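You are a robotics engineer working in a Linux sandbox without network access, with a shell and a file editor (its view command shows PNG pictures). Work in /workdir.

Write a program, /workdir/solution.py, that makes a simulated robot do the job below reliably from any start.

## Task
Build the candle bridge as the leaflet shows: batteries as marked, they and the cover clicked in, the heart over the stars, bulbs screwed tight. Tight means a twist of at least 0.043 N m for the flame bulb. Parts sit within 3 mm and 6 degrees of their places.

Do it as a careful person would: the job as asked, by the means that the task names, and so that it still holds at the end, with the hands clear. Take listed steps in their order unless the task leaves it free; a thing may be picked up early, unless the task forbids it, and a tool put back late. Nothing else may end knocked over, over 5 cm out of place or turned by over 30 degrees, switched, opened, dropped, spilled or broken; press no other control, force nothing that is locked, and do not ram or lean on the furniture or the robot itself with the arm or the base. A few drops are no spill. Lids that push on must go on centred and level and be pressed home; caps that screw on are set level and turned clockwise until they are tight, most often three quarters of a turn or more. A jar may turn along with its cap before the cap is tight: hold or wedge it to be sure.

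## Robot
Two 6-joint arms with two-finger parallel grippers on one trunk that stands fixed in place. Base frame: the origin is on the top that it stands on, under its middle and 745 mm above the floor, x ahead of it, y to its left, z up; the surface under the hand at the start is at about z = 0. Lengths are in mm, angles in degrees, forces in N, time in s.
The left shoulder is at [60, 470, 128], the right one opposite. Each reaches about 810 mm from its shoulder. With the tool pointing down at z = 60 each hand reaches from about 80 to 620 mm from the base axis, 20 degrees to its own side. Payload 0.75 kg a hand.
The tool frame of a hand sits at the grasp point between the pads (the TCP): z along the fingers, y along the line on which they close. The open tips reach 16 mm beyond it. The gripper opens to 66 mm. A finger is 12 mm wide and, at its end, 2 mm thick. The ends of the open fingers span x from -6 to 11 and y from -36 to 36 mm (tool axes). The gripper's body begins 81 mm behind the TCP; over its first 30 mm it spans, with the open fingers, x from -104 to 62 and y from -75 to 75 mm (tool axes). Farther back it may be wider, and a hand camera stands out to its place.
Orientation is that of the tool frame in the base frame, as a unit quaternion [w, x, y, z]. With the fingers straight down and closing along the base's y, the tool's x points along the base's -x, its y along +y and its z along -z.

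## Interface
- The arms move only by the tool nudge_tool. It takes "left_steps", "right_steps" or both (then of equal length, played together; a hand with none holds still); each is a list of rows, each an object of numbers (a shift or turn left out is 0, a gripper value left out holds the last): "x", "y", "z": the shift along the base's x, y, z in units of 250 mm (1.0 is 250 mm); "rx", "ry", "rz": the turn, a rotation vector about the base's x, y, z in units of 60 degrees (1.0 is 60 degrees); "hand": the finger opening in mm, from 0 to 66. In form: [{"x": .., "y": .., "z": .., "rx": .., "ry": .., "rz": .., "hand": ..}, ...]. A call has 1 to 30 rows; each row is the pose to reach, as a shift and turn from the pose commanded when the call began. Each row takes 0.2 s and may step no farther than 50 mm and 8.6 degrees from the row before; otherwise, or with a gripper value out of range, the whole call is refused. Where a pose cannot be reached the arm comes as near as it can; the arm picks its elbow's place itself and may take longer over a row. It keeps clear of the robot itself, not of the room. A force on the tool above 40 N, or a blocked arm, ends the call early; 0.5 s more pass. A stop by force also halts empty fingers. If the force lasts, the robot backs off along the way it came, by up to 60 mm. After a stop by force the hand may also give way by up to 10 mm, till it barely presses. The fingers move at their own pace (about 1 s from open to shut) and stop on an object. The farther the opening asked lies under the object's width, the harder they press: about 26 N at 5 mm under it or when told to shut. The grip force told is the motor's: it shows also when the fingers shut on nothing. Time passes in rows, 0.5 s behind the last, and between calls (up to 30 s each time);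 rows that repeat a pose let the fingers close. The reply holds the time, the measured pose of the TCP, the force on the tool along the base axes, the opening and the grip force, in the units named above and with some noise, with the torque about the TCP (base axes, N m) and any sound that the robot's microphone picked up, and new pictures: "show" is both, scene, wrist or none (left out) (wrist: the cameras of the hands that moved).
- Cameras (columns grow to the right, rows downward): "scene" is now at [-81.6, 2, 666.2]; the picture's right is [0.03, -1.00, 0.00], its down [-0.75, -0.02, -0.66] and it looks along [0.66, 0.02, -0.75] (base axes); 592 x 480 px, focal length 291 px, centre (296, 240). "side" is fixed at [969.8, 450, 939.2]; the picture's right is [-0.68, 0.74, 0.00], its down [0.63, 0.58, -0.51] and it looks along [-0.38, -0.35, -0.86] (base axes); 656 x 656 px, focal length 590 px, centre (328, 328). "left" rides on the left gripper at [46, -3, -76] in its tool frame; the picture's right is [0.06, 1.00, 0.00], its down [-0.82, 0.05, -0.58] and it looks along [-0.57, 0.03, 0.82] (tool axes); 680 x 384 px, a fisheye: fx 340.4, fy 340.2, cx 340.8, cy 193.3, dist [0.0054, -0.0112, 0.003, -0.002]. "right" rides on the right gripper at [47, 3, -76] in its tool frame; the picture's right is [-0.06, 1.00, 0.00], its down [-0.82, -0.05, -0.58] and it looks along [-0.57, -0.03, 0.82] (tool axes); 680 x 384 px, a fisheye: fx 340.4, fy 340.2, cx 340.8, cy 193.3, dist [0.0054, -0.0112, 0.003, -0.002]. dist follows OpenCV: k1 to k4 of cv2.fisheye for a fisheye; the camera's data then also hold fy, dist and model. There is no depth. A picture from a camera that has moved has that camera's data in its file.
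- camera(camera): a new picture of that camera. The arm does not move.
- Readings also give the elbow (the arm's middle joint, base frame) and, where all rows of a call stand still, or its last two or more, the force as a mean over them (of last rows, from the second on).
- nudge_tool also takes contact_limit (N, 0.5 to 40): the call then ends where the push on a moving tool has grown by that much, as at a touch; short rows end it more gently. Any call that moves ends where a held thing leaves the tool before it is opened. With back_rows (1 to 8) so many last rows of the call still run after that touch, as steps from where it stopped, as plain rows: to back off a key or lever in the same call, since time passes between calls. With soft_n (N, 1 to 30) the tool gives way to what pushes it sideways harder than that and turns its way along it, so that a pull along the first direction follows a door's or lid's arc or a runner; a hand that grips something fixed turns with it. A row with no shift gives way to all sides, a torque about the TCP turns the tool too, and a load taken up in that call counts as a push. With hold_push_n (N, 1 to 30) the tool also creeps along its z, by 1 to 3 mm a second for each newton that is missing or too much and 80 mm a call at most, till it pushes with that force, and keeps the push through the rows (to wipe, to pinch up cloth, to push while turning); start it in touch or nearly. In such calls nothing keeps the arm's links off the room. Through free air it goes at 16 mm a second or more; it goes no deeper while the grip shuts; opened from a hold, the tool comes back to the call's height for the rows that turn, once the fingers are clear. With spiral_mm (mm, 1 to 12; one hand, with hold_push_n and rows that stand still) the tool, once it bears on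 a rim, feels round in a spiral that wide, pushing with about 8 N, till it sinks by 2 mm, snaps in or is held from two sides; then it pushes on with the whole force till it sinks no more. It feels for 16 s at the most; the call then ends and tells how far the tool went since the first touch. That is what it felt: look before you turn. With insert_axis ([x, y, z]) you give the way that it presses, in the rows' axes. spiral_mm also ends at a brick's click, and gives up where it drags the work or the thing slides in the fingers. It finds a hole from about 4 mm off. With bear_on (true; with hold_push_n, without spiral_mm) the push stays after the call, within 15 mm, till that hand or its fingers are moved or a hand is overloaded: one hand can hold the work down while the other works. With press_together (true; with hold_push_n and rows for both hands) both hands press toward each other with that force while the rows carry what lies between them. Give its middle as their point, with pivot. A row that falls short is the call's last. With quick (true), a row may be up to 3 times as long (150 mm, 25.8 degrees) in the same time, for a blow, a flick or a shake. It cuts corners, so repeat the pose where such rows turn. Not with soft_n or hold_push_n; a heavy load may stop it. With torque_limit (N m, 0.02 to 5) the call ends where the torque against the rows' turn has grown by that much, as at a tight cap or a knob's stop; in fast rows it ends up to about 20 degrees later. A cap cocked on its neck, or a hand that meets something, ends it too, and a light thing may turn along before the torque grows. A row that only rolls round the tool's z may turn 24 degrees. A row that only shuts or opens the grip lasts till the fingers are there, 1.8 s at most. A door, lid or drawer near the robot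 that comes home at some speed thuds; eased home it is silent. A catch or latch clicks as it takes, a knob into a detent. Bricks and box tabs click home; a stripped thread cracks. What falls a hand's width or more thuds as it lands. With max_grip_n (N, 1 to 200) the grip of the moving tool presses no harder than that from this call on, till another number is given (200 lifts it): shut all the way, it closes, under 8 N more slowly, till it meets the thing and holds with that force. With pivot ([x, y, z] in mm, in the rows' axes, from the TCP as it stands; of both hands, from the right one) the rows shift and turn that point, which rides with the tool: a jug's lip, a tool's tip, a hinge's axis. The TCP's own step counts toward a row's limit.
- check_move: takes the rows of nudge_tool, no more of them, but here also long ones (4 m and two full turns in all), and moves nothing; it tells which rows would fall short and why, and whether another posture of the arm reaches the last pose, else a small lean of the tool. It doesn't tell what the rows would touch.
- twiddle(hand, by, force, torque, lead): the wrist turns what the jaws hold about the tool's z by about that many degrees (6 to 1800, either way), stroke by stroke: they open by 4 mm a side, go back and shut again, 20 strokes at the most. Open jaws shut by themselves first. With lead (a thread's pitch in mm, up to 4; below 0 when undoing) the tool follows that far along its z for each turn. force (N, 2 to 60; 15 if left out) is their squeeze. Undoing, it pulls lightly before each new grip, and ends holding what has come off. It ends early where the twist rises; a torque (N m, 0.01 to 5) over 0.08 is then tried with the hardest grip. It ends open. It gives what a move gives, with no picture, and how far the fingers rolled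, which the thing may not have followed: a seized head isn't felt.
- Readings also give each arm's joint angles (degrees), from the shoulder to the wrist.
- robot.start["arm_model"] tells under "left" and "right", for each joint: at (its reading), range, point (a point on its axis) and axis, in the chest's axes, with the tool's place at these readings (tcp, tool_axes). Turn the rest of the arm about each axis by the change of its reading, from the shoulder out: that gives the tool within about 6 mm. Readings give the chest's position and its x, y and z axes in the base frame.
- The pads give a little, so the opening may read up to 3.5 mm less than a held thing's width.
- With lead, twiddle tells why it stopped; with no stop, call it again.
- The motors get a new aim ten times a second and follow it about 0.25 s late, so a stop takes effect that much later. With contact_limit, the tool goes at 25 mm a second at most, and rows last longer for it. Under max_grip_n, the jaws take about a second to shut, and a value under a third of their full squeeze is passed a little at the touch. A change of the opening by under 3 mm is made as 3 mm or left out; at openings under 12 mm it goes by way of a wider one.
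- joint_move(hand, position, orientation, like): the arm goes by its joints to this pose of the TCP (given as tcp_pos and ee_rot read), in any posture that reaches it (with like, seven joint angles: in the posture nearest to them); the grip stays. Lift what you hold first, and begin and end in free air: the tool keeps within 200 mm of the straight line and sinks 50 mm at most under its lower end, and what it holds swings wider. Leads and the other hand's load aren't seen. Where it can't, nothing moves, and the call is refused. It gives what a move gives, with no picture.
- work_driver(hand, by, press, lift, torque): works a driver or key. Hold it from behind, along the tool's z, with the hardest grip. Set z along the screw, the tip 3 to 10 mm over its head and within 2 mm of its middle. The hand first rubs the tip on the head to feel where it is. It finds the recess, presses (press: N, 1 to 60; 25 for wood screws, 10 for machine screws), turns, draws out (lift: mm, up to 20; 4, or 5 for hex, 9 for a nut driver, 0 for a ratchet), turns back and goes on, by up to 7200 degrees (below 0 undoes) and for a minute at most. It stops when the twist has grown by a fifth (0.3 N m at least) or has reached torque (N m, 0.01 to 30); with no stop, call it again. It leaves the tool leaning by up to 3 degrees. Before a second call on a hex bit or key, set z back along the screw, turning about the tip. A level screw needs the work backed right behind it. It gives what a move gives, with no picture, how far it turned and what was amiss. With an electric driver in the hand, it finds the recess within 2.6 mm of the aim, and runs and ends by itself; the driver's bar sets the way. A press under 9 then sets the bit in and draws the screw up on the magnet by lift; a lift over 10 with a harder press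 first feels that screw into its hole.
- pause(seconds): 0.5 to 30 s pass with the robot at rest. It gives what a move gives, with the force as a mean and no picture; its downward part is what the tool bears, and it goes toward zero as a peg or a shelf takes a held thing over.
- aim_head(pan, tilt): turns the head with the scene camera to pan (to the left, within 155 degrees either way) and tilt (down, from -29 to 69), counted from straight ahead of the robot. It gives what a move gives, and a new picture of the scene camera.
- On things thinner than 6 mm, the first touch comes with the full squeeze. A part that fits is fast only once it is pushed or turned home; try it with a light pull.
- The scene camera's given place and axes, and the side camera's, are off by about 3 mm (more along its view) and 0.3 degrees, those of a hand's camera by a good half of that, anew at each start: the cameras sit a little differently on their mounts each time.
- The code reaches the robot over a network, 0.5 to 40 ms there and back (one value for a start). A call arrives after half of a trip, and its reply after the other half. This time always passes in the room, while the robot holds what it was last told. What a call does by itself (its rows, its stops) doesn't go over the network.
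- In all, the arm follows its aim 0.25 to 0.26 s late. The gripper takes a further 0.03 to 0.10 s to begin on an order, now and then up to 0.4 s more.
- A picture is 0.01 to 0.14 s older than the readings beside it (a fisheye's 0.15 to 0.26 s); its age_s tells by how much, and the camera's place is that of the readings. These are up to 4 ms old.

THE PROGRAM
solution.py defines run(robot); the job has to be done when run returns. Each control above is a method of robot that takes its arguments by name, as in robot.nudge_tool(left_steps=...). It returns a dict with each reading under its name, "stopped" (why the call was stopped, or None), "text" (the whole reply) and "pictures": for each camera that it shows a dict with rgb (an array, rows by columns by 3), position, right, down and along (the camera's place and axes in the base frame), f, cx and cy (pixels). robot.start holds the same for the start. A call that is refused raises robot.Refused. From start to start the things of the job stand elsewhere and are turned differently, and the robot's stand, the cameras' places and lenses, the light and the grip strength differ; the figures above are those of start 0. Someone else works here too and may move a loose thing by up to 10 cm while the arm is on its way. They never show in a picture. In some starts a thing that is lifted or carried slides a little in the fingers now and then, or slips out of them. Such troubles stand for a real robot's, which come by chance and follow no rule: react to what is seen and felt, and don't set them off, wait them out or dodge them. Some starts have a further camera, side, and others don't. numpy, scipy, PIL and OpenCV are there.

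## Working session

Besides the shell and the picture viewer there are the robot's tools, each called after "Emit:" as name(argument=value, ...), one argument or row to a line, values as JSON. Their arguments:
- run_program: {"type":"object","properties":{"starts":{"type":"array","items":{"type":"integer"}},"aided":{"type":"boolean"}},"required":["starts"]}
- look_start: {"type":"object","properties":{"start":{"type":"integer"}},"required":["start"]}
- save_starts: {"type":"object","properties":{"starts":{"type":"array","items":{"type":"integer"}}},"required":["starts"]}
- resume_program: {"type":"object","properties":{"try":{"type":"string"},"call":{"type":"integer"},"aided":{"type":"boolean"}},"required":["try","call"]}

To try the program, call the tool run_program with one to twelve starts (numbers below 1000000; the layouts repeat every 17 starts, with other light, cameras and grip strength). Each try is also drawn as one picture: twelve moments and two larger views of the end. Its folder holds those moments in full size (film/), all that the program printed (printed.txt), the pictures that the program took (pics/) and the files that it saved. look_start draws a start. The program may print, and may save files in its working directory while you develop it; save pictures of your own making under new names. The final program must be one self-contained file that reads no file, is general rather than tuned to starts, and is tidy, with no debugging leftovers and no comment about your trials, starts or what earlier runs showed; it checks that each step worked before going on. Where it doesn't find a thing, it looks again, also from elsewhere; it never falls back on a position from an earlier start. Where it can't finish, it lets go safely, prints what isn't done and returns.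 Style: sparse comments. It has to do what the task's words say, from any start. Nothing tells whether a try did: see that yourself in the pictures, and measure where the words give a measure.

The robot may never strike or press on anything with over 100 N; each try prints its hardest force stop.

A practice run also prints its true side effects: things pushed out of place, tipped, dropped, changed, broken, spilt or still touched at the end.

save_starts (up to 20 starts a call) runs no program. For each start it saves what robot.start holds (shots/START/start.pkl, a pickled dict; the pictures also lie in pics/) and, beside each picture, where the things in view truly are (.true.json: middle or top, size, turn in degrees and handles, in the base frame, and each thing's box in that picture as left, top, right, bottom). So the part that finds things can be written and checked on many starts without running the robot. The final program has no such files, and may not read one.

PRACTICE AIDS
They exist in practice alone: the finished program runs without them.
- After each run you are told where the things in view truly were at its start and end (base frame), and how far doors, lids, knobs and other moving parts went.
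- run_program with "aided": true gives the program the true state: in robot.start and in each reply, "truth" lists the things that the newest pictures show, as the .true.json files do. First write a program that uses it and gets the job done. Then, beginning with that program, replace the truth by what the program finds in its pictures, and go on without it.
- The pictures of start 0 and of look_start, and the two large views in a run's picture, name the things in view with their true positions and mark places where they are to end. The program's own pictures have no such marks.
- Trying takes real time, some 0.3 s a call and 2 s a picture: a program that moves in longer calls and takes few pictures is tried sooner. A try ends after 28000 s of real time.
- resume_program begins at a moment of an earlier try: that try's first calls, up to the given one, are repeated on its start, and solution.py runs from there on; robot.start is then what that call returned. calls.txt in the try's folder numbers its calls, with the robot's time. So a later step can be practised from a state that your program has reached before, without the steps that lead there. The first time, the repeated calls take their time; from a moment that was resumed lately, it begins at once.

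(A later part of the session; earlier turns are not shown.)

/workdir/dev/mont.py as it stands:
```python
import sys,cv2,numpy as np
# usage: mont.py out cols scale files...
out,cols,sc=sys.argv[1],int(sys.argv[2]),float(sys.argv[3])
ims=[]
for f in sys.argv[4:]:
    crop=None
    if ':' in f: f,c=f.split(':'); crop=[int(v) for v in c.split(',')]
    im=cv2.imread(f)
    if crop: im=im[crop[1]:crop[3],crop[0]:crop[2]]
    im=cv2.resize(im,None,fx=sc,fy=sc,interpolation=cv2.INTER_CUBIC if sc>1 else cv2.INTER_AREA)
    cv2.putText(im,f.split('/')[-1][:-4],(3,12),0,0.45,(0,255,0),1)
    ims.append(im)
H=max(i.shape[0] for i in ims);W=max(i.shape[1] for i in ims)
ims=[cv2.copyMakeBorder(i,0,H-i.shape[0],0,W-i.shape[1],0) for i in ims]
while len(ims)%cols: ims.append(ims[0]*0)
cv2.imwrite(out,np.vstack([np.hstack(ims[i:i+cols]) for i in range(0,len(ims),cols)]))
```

```bash
cd /workdir; sed -n '297,525p' runs/032_start4/notes.txt | grep -E "fit [0-9]|bear 28|TROUBLE|STOPPED|bear 2 " | sed -E 's/\[ +/[/g; s/ +/ /g; s/ \]/]/g' | cut -c1-170 | head -70
```

```text
225 fit 98 fit<sight<locate 121/148 sc 0.54 moved [-0.2 0.4 -0. 0. -0. 0.7] cam [0.2 -0. 0.2 -0. 0.2 -0.]
227 fit 99 fit<sight<need 113/144 sc 0.42 moved [-0.2 0.8 0. -0. 0. 0.2] cam [-0. -0.3 -0.3 0. -0.1 -0.1]
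240 fit 100 fit<sight<need 340/395 sc 0.41 moved [-5.2 0.5 -0. -0. 0. 0.5] cam [0.4 0.3 1. -0.1 -0.1 0.]
244 fit 101 fit<watch<align 339/393 sc 0.43 moved [-0.4 0.4 0. -0. 0. 0.1] cam [0.2 -0.4 -0. 0. -0.1 -0.]
244 fit 102 fit<watch<align 149/164 sc 0.38 moved [-1.7 3.2 1.2 -0. -1.7 1.]
246 fit 103 fit<watch<align 348/393 sc 0.38 moved [0.9 0.3 -0. -0. 0. -0.] cam [-0.4 -0.7 0.7 0.3 0. -0.2]
246 fit 104 fit<watch<align 138/162 sc 0.32 moved [-0.6 -0.4 0.3 0.3 0.2 -0.4]
250 fit 105 fit<watch<align 137/147 sc 0.40 moved [1.2 3.7 0. -0. 0. 0.] cam [-1.2 -2.9 -0.4 0.1 -0.1 -0.2]
250 fit 106 fit<watch<align 79/140 sc 0.45 moved [-0.4 -1.3 -1.3 0. -0. -0.1]
250 fit 107 fit<watch<align 116/137 sc 0.49 moved [0.9 4.5 11.6 1.4 1.8 0.2]
262 fit 108 fit<watch<align 118/152 sc 0.48 moved [1.2 3.7 0. -0. 0. 0.1] cam [-1.8 -2.6 -1.2 0.1 -0.1 -0.2]
262 fit 109 fit<watch<align 95/137 sc 0.47 moved [0.4 3.2 1.8 0.1 0.4 -0.3]
274 fit 110 fit<watch<align 127/153 sc 0.47 moved [1.1 3.7 0. -0. 0. 0.1] cam [-2.3 -2.3 -1.8 0.1 -0.1 -0.2]
274 fit 111 fit<watch<align 92/138 sc 0.38 moved [0.4 1.5 0.8 0.1 0.2 -0.2]
276 bear 2 r [329.7 44.9 72.8] F [-5.8 -11.4 1.9] tq -0.10 open 10.9 held [328. 54.3 61.3] 
283 bear 28 r [329.6 44.8 72.6] F [4.1 8.1 33.6] tq -0.06 open 10.9 held [327.8 54.3 61.1] 
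283 TROUBLE fit_cover<drops<<module> the cover did not click in
288 fit 112 fit<sight<need 215/296 sc 0.52 moved [0.4 6.4 -0. -0. 0. 0.] cam [-0.4 -0.6 0.8 -0.1 -0.2 0.1]
290 fit 113 fit<watch<align 194/239 sc 0.48 moved [-0.2 0.1 -0. 0. 0. 0.1] cam [-0.1 -0.2 0.8 -0. -0.3 -0.1]
290 fit 114 fit<watch<align 101/139 sc 0.51 moved [7.5 -4.4 -3.1 -1.2 1. -2.3]
292 fit 115 fit<watch<align 103/130 sc 0.35 moved [0.6 0.8 0. -0. 0. -0.1] cam [-1. -0.6 -0.1 0.3 -0. 0.]
292 fit 116 fit<watch<align 29/143 sc 0.73 moved [0.8 0.2 0.4 0.1 -0.1 0.1]
292 fit 117 fit<watch<align 124/157 sc 0.45 moved [-5.6 8.9 -1. 2.9 3.3 3.2]
304 fit 118 fit<watch<align 132/147 sc 0.31 moved [1.1 0.4 -0. -0. 0. -0.1] cam [-0.9 -0.4 0.3 0.2 0. -0.2]
304 fit 119 fit<watch<align 100/155 sc 0.31 moved [0.6 2.6 2.2 -0. -0.1 -0.]
316 fit 120 fit<watch<align 133/148 sc 0.33 moved [1.3 0.2 -0. -0. 0. -0.1] cam [-0.7 -0.4 0.6 0.1 0. -0.2]
316 fit 121 fit<watch<align 93/157 sc 0.42 moved [-0.3 1.9 1.3 -0. 0.1 -0.]
316 fit 122 fit<watch<align 114/154 sc 0.44 moved [-0.2 6.4 4.2 4. 4.6 0.]
328 fit 123 fit<watch<align 142/152 sc 0.41 moved [1.4 0.1 -0. -0. 0. -0.2] cam [-0.6 -0.3 0.7 -0. 0.1 -0.1]
328 fit 124 fit<watch<align 60/156 sc 0.69 moved [-0.4 -1.3 -0.9 0.2 -0.1 -0.]
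328 fit 125 fit<watch<align 122/158 sc 0.32 moved [3.2 4.2 4.3 4. -1.1 -0.4]
330 bear 2 r [324.4 40.1 74.6] F [-5.2 -12.5 2.] tq -0.16 open 11.1 held [329.2 61.4 63.4] 
337 bear 28 r [324.6 40. 73.4] F [3.3 6.5 33.5] tq -0.16 open 11.3 held [329.5 61.2 62.2] 
337 TROUBLE fit_cover<drops<<module> the cover did not click in
342 fit 126 fit<sight<need 262/295 sc 0.48 moved [0.2 0.2 -0. -0. 0. -0.1] cam [-0.3 -0.1 1. -0. -0.3 -0.]
344 fit 127 fit<watch<align 199/231 sc 0.56 moved [0.1 -0. -0. 0. 0. -0.] cam [-0.3 0. 0.4 -0. -0.2 -0.]
344 fit 128 fit<watch<align 83/159 sc 0.57 moved [3. 3.8 -3.7 -0.2 -1.1 0.2]
344 fit 129 fit<watch<align 103/150 sc 0.51 moved [6.8 -13.9 1.5 -0.4 -3.3 -2.8]
346 fit 130 fit<watch<align 133/159 sc 0.44 moved [0.7 0.8 0. -0. 0. -0.1] cam [-1.1 -0.4 -0.3 0.3 0. -0.]
346 fit 131 fit<watch<align 63/144 sc 0.58 moved [-6.7 -4.7 -6.2 -0.8 0.9 0.6]
346 fit 132 fit<watch<align 102/138 sc 0.32 moved [2.1 3.9 13.2 5.4 4.8 3.5]
358 fit 133 fit<watch<align 109/137 sc 0.38 moved [0.9 0.4 -0. -0. 0. -0.1] cam [-1. -0.3 -0.1 0.2 0. -0.1]
358 fit 134 fit<watch<align 54/135 sc 0.62 moved [0.6 1.3 2. -0.4 0.7 0.3]
358 fit 135 fit<watch<align 109/136 sc 0.33 moved [0.5 1.1 3.9 0.4 1.1 1.5]
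370 fit 136 fit<watch<align 105/137 sc 0.45 moved [1. 0.3 -0. -0. 0. -0.1] cam [-0.6 -0.4 0.3 0.1 0. -0.2]
370 fit 137 fit<watch<align 105/137 sc 0.39 moved [1.3 1.4 0.7 0.1 0.6 0.7]
382 fit 138 fit<watch<align 108/137 sc 0.43 moved [1. 0.4 -0. -0. 0. -0.1] cam [-0.5 -0.5 0.4 0.1 0. -0.2]
382 fit 139 fit<watch<align 43/135 sc 0.53 moved [0.2 0.5 0.3 -0.1 0.2 0.3]
382 fit 140 fit<watch<align 110/141 sc 0.30 moved [-0.3 6.9 2. -1.3 2.3 1.4]
384 bear 2 r [323.6 41.4 72.] F [-3.5 -14.1 1.8] tq -0.16 open 10.9 held [337.8 57.8 80.5] 
391 STOPPED stopped in row 3 (right hand): the force on the tool passed its limit at 40 N (the readings are from after the stop); the commanded pose is now the measured o
392 bear 28 r [323.1 41. 72.7] F [-4.5 -11.9 -4.] tq -0.00 open 10.9 held [337.3 57.4 81.1] stopped in row 3 (right hand): the force on the tool passed its limit at 40 N 
392 TROUBLE fit_cover<drops<<module> the cover did not click in
398 fit 141 spot<search<drops 488/546 sc 0.26 moved [0.5 -2. 0. 0. 0. 0.7]
400 fit 142 fit<sight<need 345/393 sc 0.41 moved [-6.2 2.8 -0. -0. -0. 1.6] cam [0.6 0. 0.5 -0.1 0.1 0.]
403 fit 143 fit<watch<align 131/206 sc 0.53 moved [-0.2 0.1 -0. -0. 0. -0.1] cam [-0. 0.1 0.4 0. -0.1 0.1]
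403 fit 144 fit<watch<align 70/158 sc 0.50 moved [3.5 -0.9 -3.3 -1.1 -2. 0.7]
403 fit 145 fit<watch<align 89/159 sc 0.54 moved [4.2 -3.1 -9.6 -5.2 -6. -6.]
405 fit 146 fit<watch<align 153/195 sc 0.33 moved [0.9 0.7 0. -0. 0. -0.1] cam [-1.2 -0.4 -0.3 0.2 -0.1 -0.1]
405 fit 147 fit<watch<align 14/143 sc 0.67 moved [0.5 0.1 -0. 0.2 -0.1 -0.1]
405 fit 148 fit<watch<align 98/152 sc 0.40 moved [-14.7 6.8 -3.4 -0. -2.4 2.9]
417 fit 149 fit<watch<align 135/147 sc 0.34 moved [1. 0.3 -0. -0. 0. -0.2] cam [-1. -0.3 0.2 0.2 -0. -0.1]
417 fit 150 fit<watch<align 97/140 sc 0.43 moved [-1.3 -7.4 -6.3 -0.3 -0.2 -0.]
429 fit 151 fit<watch<align 122/133 sc 0.32 moved [1. 0.2 -0. -0. 0. -0.2] cam [-0.7 -0.2 0.4 0.1 -0. -0.]
429 fit 152 fit<watch<align 91/153 sc 0.47 moved [3.1 6.4 5.4 -0.1 0.3 0.3]
429 fit 153 fit<watch<align 132/153 sc 0.41 moved [3. -1.4 -2.4 -1.5 -4.6 0.3]
441 fit 154 fit<watch<align 106/114 sc 0.39 moved [0.9 0.1 -0. -0. 0. -0.2] cam [-0.4 -0.3 0.6 0. -0. 0.]
441 fit 155 fit<watch<align 72/135 sc 0.59 moved [-2.6 -3.6 -3.2 -0.2 -0.3 -0.2]
441 fit 156 fit<watch<align 109/148 sc 0.40 moved [-1.3 12.9 10.2 3. -0.1 0.6]
443 bear 2 r [326.4 36. 68.7] F [-4.4 -8.8 2.5] tq -0.06 open 10.9 held [328.6 62.4 67.7] 
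```

```bash
cd /workdir/runs/032_start4; python3 ../../dev/mont.py /workdir/tmp/m.jpg 2 0.55 fit026.jpg fit039.jpg fit104.jpg fit105.jpg fit106.jpg fit107.jpg
```

```text
(no output)
```

View /workdir/tmp/m.jpg

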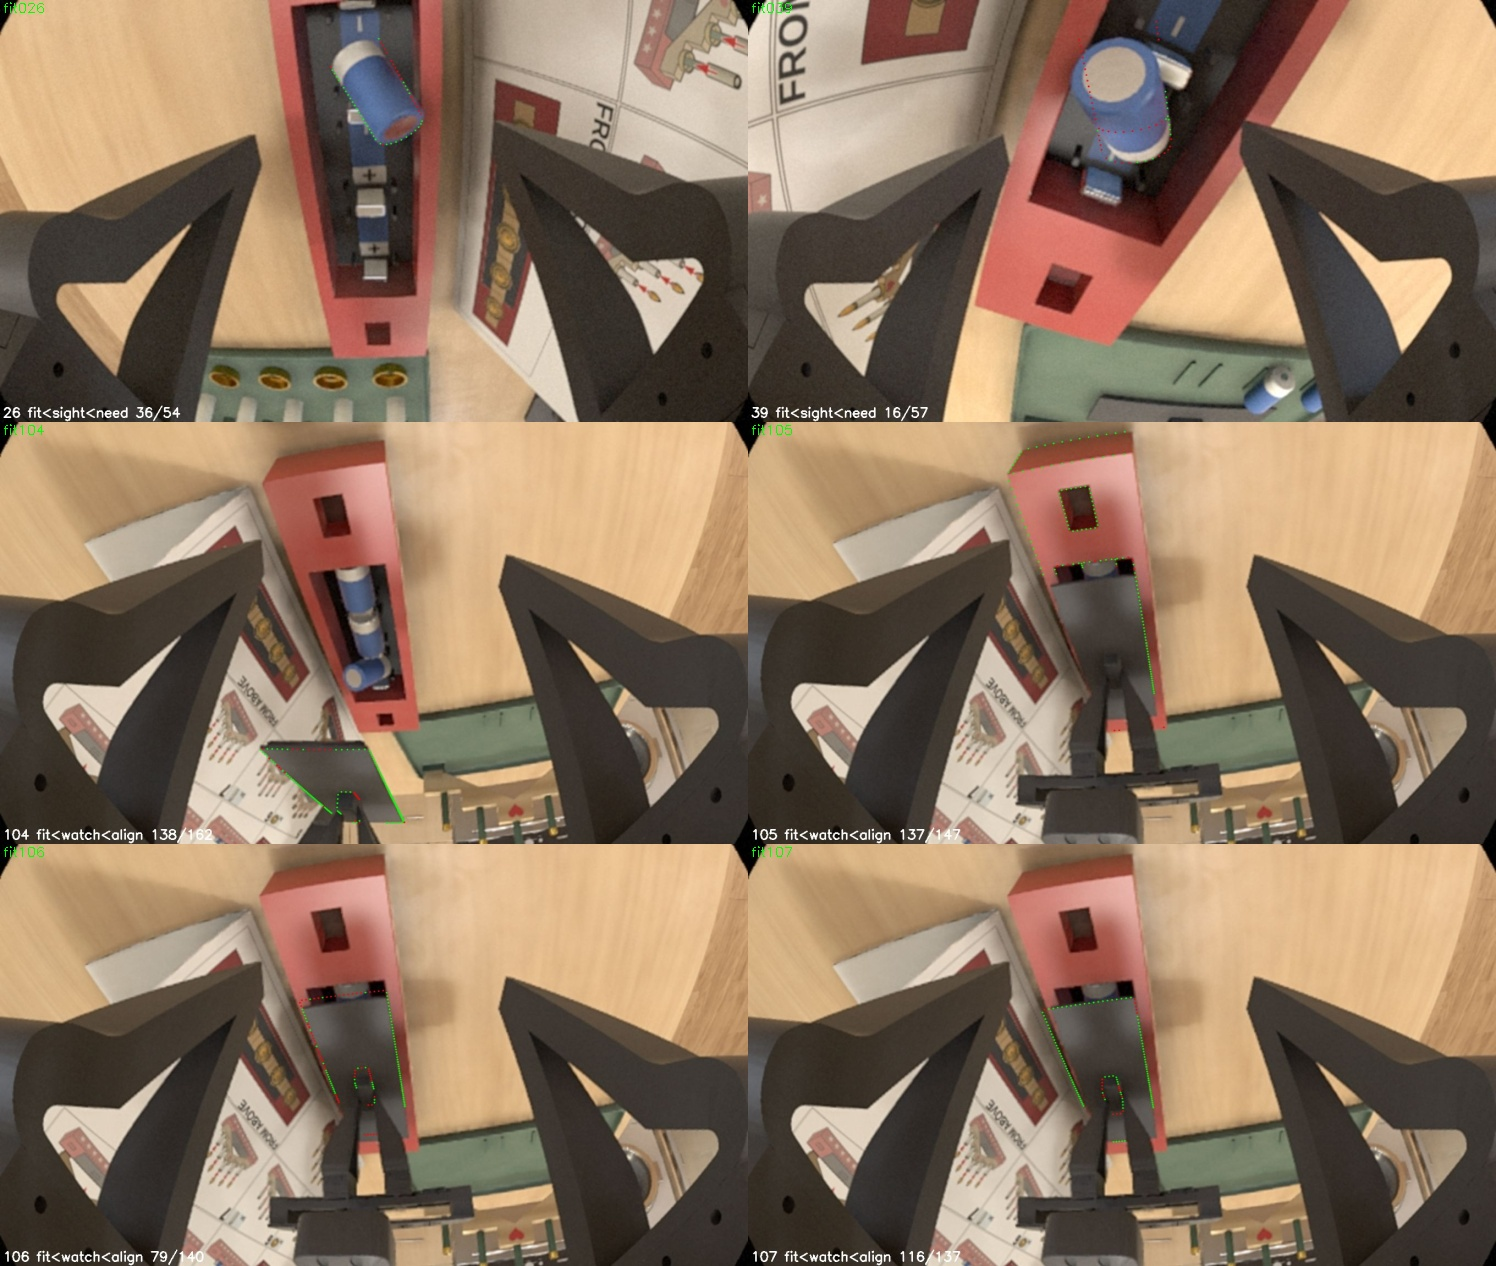

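```bash
cd /workdir; for s in 9 11 2; do echo == $s; grep -n -E "DEVDROP|GAVE UP|TROUBLE|STOPPED|STEP" runs/032_start$s/notes.txt | grep -v "choose<overlook<search" | sed -E 's/\[ +/[/g; s/ +/ /g' | cut -c1-120 | head -60; done; cat dev/replay.py
```

```text
== 9
1:STEP survey
13:STEP making room
27:STEP plinth
67:STEP markings
76:STEP battery 1
93:85 DEVDROP battery 1 (3, 0.9) [292.2 24.2 57.4]
95:86 TROUBLE dropping<follow<glide<go the thing slipped out
117:STEP battery 2
132:126 DEVDROP battery 2 (2, 0.2) [423.7 -30.4 76.7]
134:127 TROUBLE dropping<follow<travel<fit_cell the thing slipped out
168:139 TROUBLE need<locate<fit_cell<drops the battery is not where it was
194:149 TROUBLE need<locate<fit_cell<drops the battery is not where it was
210:159 TROUBLE need<locate<fit_cell<drops the battery is not where it was
224:167 TROUBLE need<locate<fit_cell<drops the battery is not where it was
238:175 TROUBLE need<locate<fit_cell<drops the battery is not where it was
240:GAVE UP battery 2
243:STEP battery 3
260:192 DEVDROP battery 3 (3, 0.9) [284.9 146.5 63.3]
262:193 TROUBLE dropping<follow<glide<go the thing slipped out
320:243 STOPPED stopped in row 4 (right hand): the force on the tool passed its limit at 40 N (the readings are from aft
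322:244 TROUBLE fit_cell<drops<<module> the battery did not enter its clips
340:270 STOPPED stopped in row 2 (right hand): the force on the tool passed its limit at 40 N (the readings are from aft
342:271 TROUBLE fit_cell<drops<<module> the battery did not enter its clips
363:300 TROUBLE fit_cell<drops<<module> the battery did not enter its clips
382:326 TROUBLE fit_cell<drops<<module> the battery did not enter its clips
402:352 TROUBLE fit_cell<drops<<module> the battery did not enter its clips
404:GAVE UP battery 3
414:STEP cover
432:386 DEVDROP cover (2, 0.2) [457.7 -252.5 279.8]
434:387 TROUBLE dropping<follow<travel<bring the thing slipped out
473:438 TROUBLE fit_cover<drops<<module> the cover did not click in
499:463 TROUBLE fit_cover<drops<<module> the cover did not click in
528:495 TROUBLE fit_cover<drops<<module> the cover did not click in
563:544 TROUBLE fit_cover<drops<<module> the cover did not click in
568:549 TROUBLE route<travel<bring<fit_cover no clear way for the right arm
570:GAVE UP cover
581:STEP heart
598:STEP arch
610:599 DEVDROP arch (1, 0.8) [466.1 -335.8 56.1]
612:600 TROUBLE dropping<follow<glide<go the thing slipped out
== 11
1:STEP survey
13:STEP making room
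27:STEP plinth
67:STEP markings
76:STEP battery 1
89:83 DEVDROP battery 1 (1, 0.8) [441.7 -179.7 52.6]
91:84 TROUBLE dropping<follow<glide<go the thing slipped out
125:STEP battery 2
140:127 DEVDROP battery 2 (2, 0.2) [413.8 -29.3 81.5]
142:128 TROUBLE dropping<follow<travel<fit_cell the thing slipped out
192:STEP battery 3
207:176 DEVDROP battery 3 (2, 0.8) [307.7 100.6 91.7]
209:177 TROUBLE dropping<follow<travel<fit_cell the thing slipped out
236:189 TROUBLE choose<overlook<locate<fit_cell the right arm finds no posture for it
238:191 TROUBLE choose<overlook<locate<fit_cell the right arm finds no posture for it
242:195 TROUBLE choose<overlook<locate<fit_cell the right arm finds no posture for it
244:197 TROUBLE choose<overlook<locate<fit_cell the right arm finds no posture for it
246:199 TROUBLE choose<overlook<locate<fit_cell the right arm finds no posture for it
248:GAVE UP battery 3
250:STEP cover
272:229 DEVDROP cover (3, 0.9) [312.6 59.1 52.1]
273:230 STOPPED stopped in row 3 (right hand): the held thing left the tool; the commanded pose is now the measured one 
275:231 TROUBLE dropping<follow<glide<go the thing slipped out
283:238 TROUBLE choose<posture<fit_cover<drops the right arm finds no posture for it
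288:242 TROUBLE choose<posture<fit_cover<drops the right arm finds no posture for it
296:249 TROUBLE choose<posture<fit_cover<drops the right arm finds no posture for it
301:253 TROUBLE choose<posture<fit_cover<drops the right arm finds no posture for it
306:257 TROUBLE choose<posture<fit_cover<drops the right arm finds no posture for it
308:GAVE UP cover
311:STEP heart
319:STEP arch
337:295 DEVDROP arch (3, 0.9) [315.5 60.2 66.3]
339:296 TROUBLE dropping<follow<glide<go the thing slipped out
== 2
1:STEP survey
13:STEP making room
15:STEP plinth
39:STEP markings
48:STEP battery 1
62:52 DEVDROP battery 1 (2, 0.5) [324.8 -5.3 103.4]
64:53 TROUBLE dropping<follow<travel<fit_cell the thing slipped out
86:63 TROUBLE need<locate<fit_cell<drops the battery is not where it was
119:77 TROUBLE choose<posture<fit_cell<drops the right arm finds no posture for it
120:77 TROUBLE choose<relay<fit_cell<drops the right arm finds no posture for it
176:STEP battery 2
190:161 DEVDROP battery 2 (1, 0.8) [525.7 -180.3 54.6]
192:162 TROUBLE dropping<follow<glide<go the thing slipped out
227:STEP battery 3
233:196 TROUBLE choose<posture<fit_cell<drops the right arm finds no posture for it
247:213 DEVDROP battery 3 (2, 0.2) [544.2 -132.7 67.2]
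249:214 TROUBLE dropping<follow<travel<set_back the thing slipped out
298:STEP cover
316:266 DEVDROP cover (2, 0.5) [384.4 -58.4 202.2]
318:267 TROUBLE dropping<follow<travel<bring the thing slipped out
335:277 TROUBLE need<locate<fit_cover<drops the cover is not where it was
357:287 TROUBLE choose<posture<fit_cover<drops the right arm finds no posture for it
365:294 TROUBLE choose<posture<fit_cover<drops the right arm finds no posture for it
370:298 TROUBLE choose<posture<fit_cover<drops the right arm finds no posture for it
375:302 TROUBLE choose<posture<fit_cover<drops the right arm finds no posture for it
377:GAVE UP cover
380:STEP heart
388:STEP arch
"""replay(run, first, last): runs steps on logged replies (code must make the same calls)"""
import sys; sys.path.insert(0,'/workdir/dev')
import tools; from tools import *
class Tape:
    class Refused(Exception): pass
    def __init__(s,log,n): s.log,s.n,s.start=log,n,log[0][2]
    def __getattr__(s,name):
        def call(**k):
            s.n+=1
            if s.log[s.n][0]!=name: raise EOFError('diverged at %d: %s vs %s'%(s.n,name,s.log[s.n][0]))
            return s.log[s.n][2]
        return call
def replay(run,names,log=None):
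    log=log or list(readlog('/workdir/runs/'+run))
    order=[l[5:].strip() for l in open(f'/workdir/runs/{run}/notes.txt') if l.startswith('STEP')]
    for name in names:
        job=loadjob(run+'/'+order[order.index(name)-1].replace(' ','_')); job.robot=job.left.robot=job.right.robot=Tape(log,job._call)
        try: job.attempt(name,dict(job.steps())[name],1)
        except EOFError as e: print(run,name,e)
        yield job
def caller(k=2): return sys._getframe(k).f_code.co_name
```

```bash
cd /workdir; cat src/30_view.py
```

```text
# ---------------------------------------------------------------- pictures and fitting

class View:
    """A picture with the pose of its camera and whatever blocks its sight."""

    def __init__(self, picture):
        self.rgb = picture['rgb'].astype(np.float32)
        u, _, v = np.linalg.svd(np.c_[picture['right'], picture['down'], picture['along']])
        self.pose = at(*picture['position'])
        self.pose[:3, :3] = u @ v
        self.f = np.array([picture['f'], picture.get('fy', picture['f'])])
        self.centre = np.array([picture['cx'], picture['cy']]) - .5
        self.dist = picture.get('dist')
        self.log = np.log(cv2.GaussianBlur(self.rgb, (0, 0), .8) + 12)
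        self.blocker = Shape()
        self.doubt = np.zeros((6, 0))
        self._slopes = {}

    def _bend(self, t):
        return t * (1 + t * t * np.polyval(self.dist[::-1], t * t))

    def pixels(self, q):
        if self.dist is None:
            return q[..., :2] / np.maximum(q[..., 2:], 1e-3) * self.f + self.centre
        r = np.hypot(q[..., 0], q[..., 1]) + 1e-9
        t = np.minimum(np.arctan2(r, q[..., 2]), 1.5)
        return q[..., :2] * (self._bend(t) / r)[..., None] * self.f + self.centre

    def project(self, points):
        return self.pixels(carry(inv(self.pose), points))

    def mm_per_px(self, q):
        return np.linalg.norm(q, axis=-1) / self.f[0]

    def rays(self, uv):
        m = (np.asarray(uv, float) - self.centre) / self.f
        r = np.linalg.norm(m, axis=-1, keepdims=True) + 1e-9
        t = np.arctan(r) if self.dist is None else r
        for _ in range(0 if self.dist is None else 4):
            t = t + r - self._bend(t)
        return np.concatenate([m / r * np.sin(t), np.cos(t)], -1) @ self.pose[:3, :3].T

    def on_level(self, uv, z):
        d = self.rays(uv)
        return pos(self.pose) + d * (z - self.pose[2, 3]) / np.minimum(d[..., 2:], -.02)

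    def inside(self, uv, rim=4):
        h, w = self.rgb.shape[:2]
        ok = (uv[..., 0] > rim) & (uv[..., 0] < w - 1 - rim) & (uv[..., 1] > rim) & (uv[..., 1] < h - 1 - rim)
        return ok if self.dist is None else ok & (np.linalg.norm(uv - self.centre, axis=-1) < 355)

    def clear(self, q):
        """Which points (camera frame) the picture can show."""
        return self.inside(self.pixels(q)) & ~self.blocker.hides(np.zeros(3), q, spare=0, grow=1.2)

    def slopes(self, blur):
        if blur not in self._slopes:
            smooth = cv2.GaussianBlur(self.log, (0, 0), blur)
            self._slopes[blur] = [np.gradient(smooth, axis=a) * 2.5 * np.hypot(blur, 1.3) for a in (1, 0)]
        return self._slopes[blur]

    def sample(self, image, uv):
        uv = uv.astype(np.float32)
        return cv2.remap(image, uv[..., 0], uv[..., 1], cv2.INTER_LINEAR, borderMode=cv2.BORDER_REPLICATE)


class Fit:
    """Fits a shape to a view. The columns of `slack` are the one-sigma twists that its pose may take."""

    def __init__(self, view, shape, pose, slack, camera=True, search=True):
        self.view, self.shape, self.prior = view, shape, pose
        self.doubt = view.doubt if camera else np.zeros((6, 0))
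        self.k = self.doubt.shape[1]
        self.slack = slack
        self.basis = np.c_[-lever(pos(pose) - pos(view.pose)) @ self.doubt, slack]
        self.z = np.zeros(self.basis.shape[1])
        self.information = np.zeros((len(self.z),) * 2)
        self.seen = self.matched = 0
        self.scatter = np.inf
        best = None
        for z in self._starts() if search else [self.z]:
            self.z = z
            for reach in (7, 5, 3.5, 2.5, 2.5):
                self._refine(reach)
            merit = self.matched - .4 * self.seen - self.z @ self.z
            if best is None or merit > best[0]:
                best = merit, self.z, self.information, self.seen, self.matched, self.scatter
        _, self.z, self.information, self.seen, self.matched, self.scatter = best
        self.camera, self.pose = self._poses(self.z)
        self.share = self.matched / max(self.seen, 1)

    def _poses(self, z):
        return (twisted(self.view.pose, self.doubt @ z[:self.k]), twisted(self.prior, self.slack @ z[self.k:]))

    def _edges(self, z, everywhere=False):
        camera, pose = self._poses(z)
        T = inv(camera) @ pose
        p, out, kind = self.shape.edges(pos(inv(T)))
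        q, out = carry(T, p), out @ T[:3, :3].T
        keep = self.view.inside(self.view.pixels(q), -30) if everywhere else self.view.clear(q)
        q, out, kind = q[keep], out[keep], kind[keep]
        R = camera[:3, :3]
        arm = (q - pos(T)) @ R.T
        basis = np.c_[-lever(pos(pose) - pos(camera)) @ self.doubt, self.slack]
        moves = basis[None, :3] + np.cross(basis[3:].T[None] * RAD, arm[:, None]).transpose(0, 2, 1)
        return q, out, kind, np.einsum('ji,njk->nik', R, moves)

    def _starts(self):
        """Promising poses from a random search over the prior, narrowed in rounds."""
        view, rng = self.view, np.random.default_rng(0)
        q, out, kind, moves = self._edges(self.z, everywhere=True)
        if len(q) < 6:
            return [self.z]
        pick = rng.permutation(len(q))[:220]
        q, out, kind, moves = q[pick], out[pick], kind[pick], moves[pick]
        uv, mix = view.pixels(q), MIXES[np.where(kind == ANY, LIGHT, kind)]
        normal = unit(view.pixels(q + .2 * out) - uv)
        grid = np.stack(np.meshgrid(np.arange(0, view.rgb.shape[1], 4.), np.arange(0, view.rgb.shape[0], 4.)), -1)
        rays = view.rays(grid.reshape(-1, 2)) @ view.pose[:3, :3]
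        usable = view.clear(rays * np.median(np.linalg.norm(q, axis=1))).reshape(grid.shape[:2]).astype(np.float32)
        sensitivity = (view.pixels(q[:, None] + .02 * moves.transpose(0, 2, 1)) - uv[:, None]) / .02
        gain, axes = np.linalg.eigh(np.einsum('nia,nja->ij', sensitivity, sensitivity) / len(q))
        gain = np.sqrt(np.maximum(gain, 1e-9))
        if gain.max() < 1.5:
            return [self.z]

        def score(zs, blur):
            p = view.pixels(q + np.einsum('nik,sk->sni', moves, zs))
            gx, gy = (np.einsum('snc,nc->sn', view.sample(g, p), mix) for g in view.slopes(blur))
            rise = -(gx * normal[:, 0] + gy * normal[:, 1])
            rise = np.where(kind == ANY, abs(rise), rise)
            rise = np.clip((rise - .6 * abs(gx * normal[:, 1] - gy * normal[:, 0])) / .3, 0, 1)
            ok = view.sample(usable, p / 4) * view.inside(p)
            return (rise * ok + .25 * (1 - ok)).mean(1) - .004 * (zs * zs).sum(1)

        live = gain > .7
        zs = (rng.normal(size=(int(np.clip(60 * gain.max(), 300, 3000)), len(gain))) * 1.3 * live) @ axes.T
        starts = zs[:0]
        for blur, step in ((5., 7.), (5., 5.), (3., 3.5), (3., 2.5), (1.5, 2.), (1.5, 0.)):
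            if blur > gain.max() and step:
                continue
            order = np.argsort(-score(zs, blur))
            starts = []
            for z in zs[order[:400]]:
                if len(starts) < 12 and all(norm((z - s) @ axes * gain) > 3 + step for s in starts):
                    starts.append(z)
            noise = rng.normal(size=(70 * len(starts), len(gain))) * np.minimum(step / gain, .8) * live
            zs = np.vstack([starts, np.repeat(starts, 70, 0) + noise @ axes.T])
        return starts[:3]

    def _offsets(self, q, out, kind, reach):
        """How far out (px) the picture's edge lies from each model point, and how sure that is."""
        view = self.view
        t = np.arange(-reach - 4, reach + 4.1, .5)
        uv = view.pixels(q[:, None] + out[:, None] * (view.mm_per_px(q)[:, None] * t)[..., None])
        slope = -gaussian_filter1d(view.sample(view.log, uv), 1.5, axis=1, order=1) * 8
        rise = np.where(kind[:, None] == ANY, .5 * np.linalg.norm(slope, axis=2),
                        np.einsum('ntc,nc->nt', slope, MIXES[kind]))
        peak = (rise[:, 8:-8] >= rise[:, 7:-9]) & (rise[:, 8:-8] >= rise[:, 9:-7])
        merit = np.minimum(rise[:, 8:-8], .5) * peak * np.exp(-.5 * (t[8:-8] / reach) ** 2)
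        rows, i = np.arange(len(q)), merit.argmax(1) + 8
        strength = np.where(merit.max(1) > 0, rise[rows, i], 0)

        # The edge lies where the colour changes fastest between the colours on its two sides.
        colour = view.sample(view.rgb, uv)
        change = unit(colour[rows, i + 5] - colour[rows, i - 5])
        steep = gaussian_filter1d(np.einsum('ntc,nc->nt', colour, change), 2., order=1)
        i = i - 3 + steep[rows[:, None], i[:, None] + np.arange(-3, 4)].argmax(1)
        a, b, c = steep[rows, i - 1], steep[rows, i], steep[rows, i + 1]
        offset = t[i] + .25 * np.clip((a - c) / np.minimum(a - 2 * b + c, -1e-6), -1, 1)
        return offset, np.clip((strength - .05) / .1, 0, 1)

    def _refine(self, reach):
        q, out, kind, moves = self._edges(self.z)
        self.seen, self.matched = len(q), 0
        if len(q) < 4:
            return
        offset, sure = self._offsets(q, out, kind, reach)
        J = np.einsum('ni,nik->nk', out, moves) / self.view.mm_per_px(q)[:, None]
        step, spread = np.zeros(len(self.z)), reach / 4
        for _ in range(6):
            miss = offset - J @ step
            weight = sure / (1 + (miss / spread) ** 2) ** 2 / (1.5 * spread) ** 2
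            self.information = J.T @ (weight[:, None] * J)
            step = np.linalg.solve(self.information + np.eye(len(step)), J.T @ (weight * offset) - self.z)
        self.z = self.z + step
        miss = abs(offset - J @ step)
        good = (sure > .3) & (miss < 1.2)
        self.matched = int(good.sum())
        self.scatter = float(np.sqrt(np.mean(miss[good] ** 2))) if good.any() else np.inf

    def spread(self):
        """The one-sigma twists that remain of the pose as the camera sees it."""
        return self.basis @ np.linalg.cholesky(np.linalg.inv(self.information + np.eye(len(self.z))))

    def good(self, share=.55, count=20):
        return self.share >= share and self.matched >= count


def slack(shift=0., rise=0., tilt=0., spin=0.):
    """Twists for a thing that stands on a level surface."""
    return np.diag([shift, shift, rise, tilt, tilt, spin])
```

```bash
cd /workdir; sed -n '132,240p' runs/032_start9/notes.txt | grep -v "recognise" | sed -E 's/\[ +/[/g; s/ +/ /g; s/ \]/]/g' | cut -c1-170 | head -34; echo; sed -n '260,322p' runs/032_start9/notes.txt | sed -E 's/\[ +/[/g; s/ +/ /g; s/ \]/]/g' | cut -c1-170 | grep -v recognise
```

```text
126 DEVDROP battery 2 (2, 0.2) [423.7 -30.4 76.7]
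127 fingers 0 r [424. -28.4 90.2] F [10.2 10.4 2.] tq 0.02 open 0.0 held [424.1 -30. 76.2] 
127 TROUBLE dropping<follow<travel<fit_cell the thing slipped out
battery 2: the thing slipped out
129 fingers 30.5 r [423.4 -28.7 90.2] F [2.8 2.6 -0.5] tq 0.01 open 29.9 
130 choose overlook<locate [89.7 4. 0.]
131 travel<overlook<locate miss [0.6 0.6 0.3] r [424.7 -45.9 113.3] F [-14.5 -15.5 -4.7] tq -0.03 open 29.9 
132 fingers 66.0 r [424.7 -45.8 113.2] F [-3.7 -4.1 -1.5] tq 0.03 open 65.9 
133 fit 27 fit<sight<locate 0/68 sc inf moved [0. 0. 0. 0. 0. -0.] cam [0. 0. 0. 0. 0. -0.]
133 choose overlook<search [50.4 12. 0.]
134 travel<overlook<search miss [0.1 -0.9 -0.8] r [407.6 -51. 203.7] F [15.9 17.4 6.9] tq 0.02 open 65.9 
135 choose overlook<search [45.7 12. 0.]
136 travel<overlook<search miss [0.1 -1.5 0.8] r [441.9 -80.2 205.3] F [-11.3 -11.5 -6.8] tq 0.01 open 65.9 
137 choose overlook<locate [89.7 8. 0.]
138 travel<overlook<locate miss [-1.6 1.2 -0.3] r [301.9 40.2 127.5] F [-6.6 -12.2 -1.9] tq 0.03 open 65.9 
139 fit 48 fit<sight<need 26/65 sc 0.37 moved [-7.5 1.3 1.8 -0.5 -0. 0.1] cam [0.9 -0.3 -0.1 -0. -0.1 -0.]
139 TROUBLE need<locate<fit_cell<drops the battery is not where it was
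battery 2: the battery is not where it was
141 choose overlook<locate [91.4 8. 0.]
142 travel<overlook<locate miss [-0.2 -0.2 0.4] r [303.9 38.8 128.2] F [-8.6 -15.1 -3.8] tq -0.01 open 65.9 
143 fit 49 fit<sight<locate 25/59 sc 0.38 moved [-8.2 2.9 -3. -4.4 -0.1 1.7] cam [0.6 -0.3 0.1 0. -0. -0.]
143 choose overlook<search [65.4 16. 0.]
144 travel<overlook<search miss [-0.2 -0.5 -1.8] r [288.6 28.8 200.6] F [9.7 19.2 5.6] tq 0.03 open 65.9 
145 choose overlook<search [63.4 16. 0.]
146 travel<overlook<search miss [-0.1 -1.3 -0.5] r [314.1 37.1 201.8] F [-9.1 -17.4 -7.4] tq -0.03 open 65.9 
147 choose overlook<locate [91.4 20. 0.]
148 travel<overlook<locate miss [-0.5 -1.7 -2.6] r [272.9 87.1 117.8] F [2.2 3.9 4.4] tq -0.04 open 65.9 
149 fit 64 fit<sight<need 24/41 sc 0.45 moved [-2.6 0.6 -7.9 0. -0.7 -0.9] cam [0.4 -0.1 0.3 0. -0. 0.]
149 TROUBLE need<locate<fit_cell<drops the battery is not where it was
battery 2: the battery is not where it was
152 travel<park<search miss [-1.1 1. 1.2] r [308.9 -506.6 301.2] F [8.1 -0.8 4.8] tq 0.02 open 65.9 
153 fit 65 spot<search<drops 421/485 sc 0.39 moved [0. -2.5 0. 0. 0. 0.2]
153 choose overlook<locate [69.4 20. 0.]
154 travel<overlook<locate miss [0.1 -0.8 -0.1] r [274.9 102.1 120.2] F [-6.6 -16.6 -2.2] tq 0.02 open 65.9 

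192 DEVDROP battery 3 (3, 0.9) [284.9 146.5 63.3]
193 fingers 0 r [285.1 141. 79.7] F [1.5 2.6 0.1] tq -0.05 open 0.0 held [285. 147.2 65.1] 
193 TROUBLE dropping<follow<glide<go the thing slipped out
battery 3: the thing slipped out
195 fingers 30.5 r [284.6 140.3 79.5] F [-4.7 -9.1 -2.7] tq 0.02 open 29.9 
196 choose overlook<locate [92.2 24. 0.]
197 travel<overlook<locate miss [-0.5 -1. -3.1] r [286.2 100.2 119.4] F [9.8 20. 0.9] tq -0.05 open 29.9 
198 fingers 66.0 r [285.5 97.2 118.5] F [3.1 6.5 -2.9] tq 0.05 open 65.9 
199 fit 88 fit<sight<locate 21/40 sc 0.37 moved [-3.1 -6.3 -6.3 -0.6 -0. -1.9] cam [0.1 0.2 0.1 0. -0. 0.]
199 choose overlook<search [70. 28. 0.]
200 travel<overlook<search miss [0.8 -0.1 -1.6] r [264.5 88.8 190.5] F [8.1 19.3 3.6] tq -0.01 open 65.9 
201 choose overlook<search [63.4 16. 0.]
202 travel<overlook<search miss [0.6 -1.1 0.8] r [314.8 37.3 203.2] F [-9.3 -17.4 -7.3] tq -0.03 open 65.9 
203 choose overlook<search [53.5 28. 0.]
204 travel<overlook<search miss [0. -0.5 -3.] r [423.1 19.6 189.1] F [4.7 5.8 5.2] tq 0.03 open 65.9 
205 choose overlook<search [56.6 0. 0.]
206 travel<overlook<search miss [-0.4 0.8 0.] r [330.9 -57.1 207.] F [11.8 16.8 4.7] tq 0.01 open 65.9 
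207 choose overlook<locate [92.2 0. 0.]
208 travel<overlook<locate miss [1.6 0.6 4.4] r [512.6 -170. 123.9] F [-2.5 -1.2 2.3] tq 0.00 open 65.9 
209 fit 105 fit<sight<need 68/68 sc 0.27 moved [3.9 0.5 -0.8 -1.3 0.1 -1.6] cam [-0.2 -0. 0. 0. 0. 0.]
209 CONTRAST fit_cell<drops 0.78
209 choose posture<fit_cell {'spin': 0, 'tilt': 28}
210 travel<grasp<fit_cell miss [0.3 -0.3 -0.5] r [513.8 -180.8 62.4] F [15. 6.2 -1.9] tq 0.05 open 65.9 
211 fit 106 fit<sight<need 62/64 sc 0.26 moved [-0.8 -0.9 -1.4 0.4 -0. -0.] cam [0.4 0.3 0.1 0. -0. 0.]
212 fingers 42 r [514.2 -180.7 62.4] F [15.2 6.2 -2.] tq 0.02 open 42.1 
213 settle True [-0.1 -0.2 -0.6 -0.2 -0.1 -0.] r [512.6 -181.7 60.8] F [15.8 6.3 -1.9] tq 0.02 open 42.1 
214 glide<go<grasp miss [1. -0.4 1.9] r [514.5 -167.4 35.9] F [-11.6 -5.1 1.2] tq 0.04 open 42.1 
219 settle True [0.4 -0.3 0.2 -0.1 -0.1 0.] r [514. -165.4 30.7] F [-0.1 0.2 -1.7] tq -0.08 open 42.1 
220 fingers 0 r [513.4 -166. 30.7] F [-2.5 -1. -0.6] tq 0.03 open 24.5 
221 glide<go<fit_cell miss [0.1 -1. -1.4] r [513.5 -167. 64.3] F [0.4 0.2 -7.8] tq -0.04 open 24.5 held [513.8 -161.6 50.3] 
222 travel<fit_cell<drops miss [-1.1 -0.5 -0.3] r [284.8 117.5 109.8] F [-8.4 -18.2 -3.5] tq -0.03 open 24.5 held [284.6 122.8 95.7] 
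223 fit 107 inspect<fit_cell<drops 34/41 sc 0.44 moved [-0. -0.1 0.3 -0.3 -0. -0.1]
223 fit 108 fit<sight<need 53/54 sc 0.24 moved [-0.3 -0. -0. -0. 0. -0.1] cam [-0. -0. 0.1 0. -0.2 0.1]
224 glide<go<fit_cell miss [0.6 1.4 0.4] r [285.5 139.9 71.1] F [-9.3 -19.6 -1.9] tq -0.01 open 24.5 held [285.3 145.3 57.4] 
225 fit 109 inspect<fit_cell<drops 34/41 sc 0.35 moved [0.1 0.1 -0.2 0.2 0. 0.2]
225 fit 110 fit<sight<need 59/59 sc 0.29 moved [0.1 0.1 0. 0. 0. 0.1] cam [-0.1 -0. -0.4 0.1 -0.3 0.1]
235 settle False [4.7 -0.7 2.3 0.3 -0.1 -0.7] r [289.6 137.8 67.3] F [7.6 11.3 0.6] tq -0.03 open 24.5 held [289.5 143.3 53.4] 
236 glide<fit_cell<drops miss [13.3 -0.5 18.6] r [298.1 138. 59.6] F [3.5 0.1 15.] tq 0.00 open 24.5 held [298.3 143.8 45.8] 
237 bear 4 r [297.7 135. 59.] F [-3.7 -11.1 3.6] tq -0.04 open 24.5 held [297.8 140.5 45.1] 
238 bear 8 r [297.7 134.9 59.] F [3.3 3. 10.9] tq -0.07 open 24.5 held [297.8 140.4 45.] 
239 bear 12 r [297.8 134.9 58.8] F [-3.2 -10.7 13.4] tq -0.05 open 24.5 held [297.9 140.3 44.8] 
240 bear 16 r [297.9 134.8 58.5] F [3.3 3.8 18.5] tq 0.05 open 24.5 held [297.9 140.3 44.6] 
241 bear 20 r [298.1 134.6 58.3] F [11.2 18.2 26.1] tq -0.02 open 24.5 held [298.1 140.1 44.4] 
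242 bear 24 r [298.1 134.5 58.2] F [10.7 17.8 29.8] tq 0.07 open 24.5 held [298.1 140. 44.3] 
243 STOPPED stopped in row 4 (right hand): the force on the tool passed its limit at 40 N (the readings are from after the stop); the commanded pose is now the measured o
244 bear 28 r [298.1 134.6 58.4] F [5.7 10.2 1.4] tq 0.04 open 24.5 held [298.1 140.1 44.5] stopped in row 4 (right hand): the force on the tool passed its limit at 40 N 
244 TROUBLE fit_cell<drops<<module> the battery did not enter its clips
```

```bash
cd /workdir; ls runs/031_start34 | grep -v "^fit" | tr '\n' ' '; echo; for r in runs/031_start* runs/032_start*; do echo -n "$(basename $r): "; sed -n '/STEP battery 1/,/STEP heart/p' $r/notes.txt | grep -E "HEARD|OFFSET" | sed -E 's/\[ +/[/g; s/ +/ /g' | awk '{ if ($2=="HEARD") printf "%s ", $3; else printf "(%s) ", $6 }' | cut -c1-200; echo; done
```

```text
arch.ckpt battery_1.ckpt battery_2.ckpt battery_3.ckpt bulb_1.ckpt bulb_2.ckpt bulb_3.ckpt bulb_4.ckpt bulb_5.ckpt calls.txt cover.ckpt film film.png last_look.ckpt log.pkl making_room.ckpt markings.ckpt notes.txt pics plinth.ckpt printed.txt ring_1.ckpt ring_2.ckpt ring_3.ckpt ring_4.ckpt ring_5.ckpt sleeve_1.ckpt sleeve_2.ckpt sleeve_3.ckpt sleeve_4.ckpt sleeve_5.ckpt solution.py survey.ckpt tightening_bulb_1.ckpt tightening_bulb_2.ckpt tightening_bulb_3.ckpt tightening_bulb_4.ckpt tightening_bulb_5.ckpt 
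031_start34: snap (0.5) snap (-0.6) snap (-0.4) snap (-0.6) (0.3) (-0.3) (0.2) (0.8) (0.6) (0.1) (-0.1) (0.6) (0.5) (0.7) (-0.) (-0.2) (1.6) (0.8) (0.8) (1.2) (-1.5) (-0.2) (-0.7) (-0.9) (-0.5) 

031_start35: snap (-0.6) snap (-0.7) snap (-0.) snap (-0.3) (0.2) (0.1) (-0.) (0.) (0.) (0.3) (0.2) (0.5) (4.4) (4.3) (0.2) (0.) (-0.) (-0.) (1.1) (0.2) (1.7) (1.4) (-1.7) (0.1) (-0.9) (-0.) (-0.2) 

031_start36: snap (-0.3) snap (0.1) snap (0.2) snap (-0.2) (0.2) (-0.1) (0.7) (0.4) (0.2) (0.3) (0.4) (0.8) (1.1) (0.4) (-0.) (-0.8) (2.3) (1.1) (-0.2) (1.6) (-2.1) (0.9) (-0.6) (-0.4) (-0.) 

031_start37: snap (0.5) snap (0.9) snap (0.3) snap (-0.2) (0.3) (-0.3) (0.4) (-0.2) (0.1) (0.3) (0.) (3.) (0.6) (-0.8) (-0.) (-0.7) (0.9) (0.) (1.1) (1.3) (-2.1) (-0.4) (-0.8) (-2.8) (-1.) 

031_start39: snap (0.7) snap (0.) snap (0.6) snap (-0.3) (0.1) (-0.1) (-0.1) (-0.) (-0.2) (0.1) (0.7) (-0.) (-0.3) (-0.1) (0.) (-0.6) (0.8) (-0.5) (1.2) (1.2) (-1.9) (-0.6) (-0.5) (-0.7) (-0.8) 

031_start41: snap (0.1) snap (-0.6) snap (0.1) snap (-0.4) (0.2) (0.3) (-0.2) (-0.1) (0.1) (-0.) (-0.2) (0.8) (0.8) (2.) (-0.) (-0.5) (1.3) (0.2) (1.9) (1.2) (-1.9) (0.1) (-1.) (0.1) (-0.7) 

031_start44: snap (-0.3) snap (-0.5) snap (0.8) snap (-0.5) (0.1) (-0.2) (0.4) (-0.7) (0.4) (0.3) (0.4) (0.4) (0.8) (-0.1) (-0.) (-0.7) (1.) (-0.3) (1.4) (1.4) (-2.) (-0.3) (-1.3) (-0.2) (-0.7) 

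031_start45: snap (0.1) snap (0.4) snap (0.8) snap (-0.7) (0.2) (0.4) (-0.2) (-0.4) (0.4) (0.) (0.3) (-0.5) (0.2) (0.2) (0.) (-0.6) (0.6) (0.7) (1.3) (1.1) (-1.9) (-0.2) (-0.8) (-0.) (-0.2) 

031_start47: snap (0.3) snap (0.6) snap (0.4) snap (-0.3) (0.1) (0.2) (-0.3) (0.2) (-0.2) (0.1) (-0.1) (0.1) (0.3) (0.1) (-0.) (-0.2) (1.) (-0.4) (0.9) (1.) (-1.4) (-0.4) (-1.1) (-0.8) (-0.6) 

031_start48: snap (-0.) snap (0.7) snap (1.2) snap (-0.3) (0.3) (0.1) (0.2) (0.6) (0.4) (0.3) (0.1) (0.5) (0.6) (0.7) (-0.) (-0.4) (1.7) (0.2) (1.5) (1.5) (-1.6) (0.2) (-1.) (-0.5) (-0.3) 

031_start49: snap (-0.5) snap (0.3) snap (0.5) snap (0.1) (0.2) (0.2) (0.4) (0.8) (0.2) (-0.1) (0.2) (0.4) (-0.1) (-0.) (-0.) (-0.3) (1.2) (0.6) (2.1) (1.7) (-1.) (0.1) (-0.5) (0.3) (-0.2) 

031_start50: snap (-0.1) snap (-0.5) snap (0.4) snap (-0.6) (0.3) (-0.2) (0.5) (0.8) (-0.1) (0.2) (0.) (0.9) (-0.3) (-0.1) (-0.) (-0.6) (1.9) (0.) (1.3) (1.) (-2.1) (0.2) (-0.6) (-2.2) (-0.1) 

032_start1: snap (-0.3) snap (0.2) snap (0.2) snap (-0.3) 

032_start10: snap (-0.1) thud, snap (0.) thud snap (-0.7) 

032_start11: snap (1.3) snap (-0.5) 

032_start12: snap (-1.) snap (-0.3) snap (0.5) snap (0.1) 

032_start13: snap (-0.7) snap (0.3) snap (0.7) snap (-0.5) 

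032_start2: snap (-0.) snap (-0.6) snap (0.3) thud 

032_start3: snap (0.8) snap (-0.6) snap (0.4) snap (-0.4) 

032_start4: snap (0.6) snap (0.2) 

032_start5: snap (-0.7) snap (0.1) snap (0.6) thud snap (-0.4) 

032_start6: thud snap (-1.) snap (-0.1) snap (-0.4) 

032_start8: snap (-0.8) snap (-1.4) snap (1.2) snap (0.) 

032_start9: snap (-2.8) thud 
```

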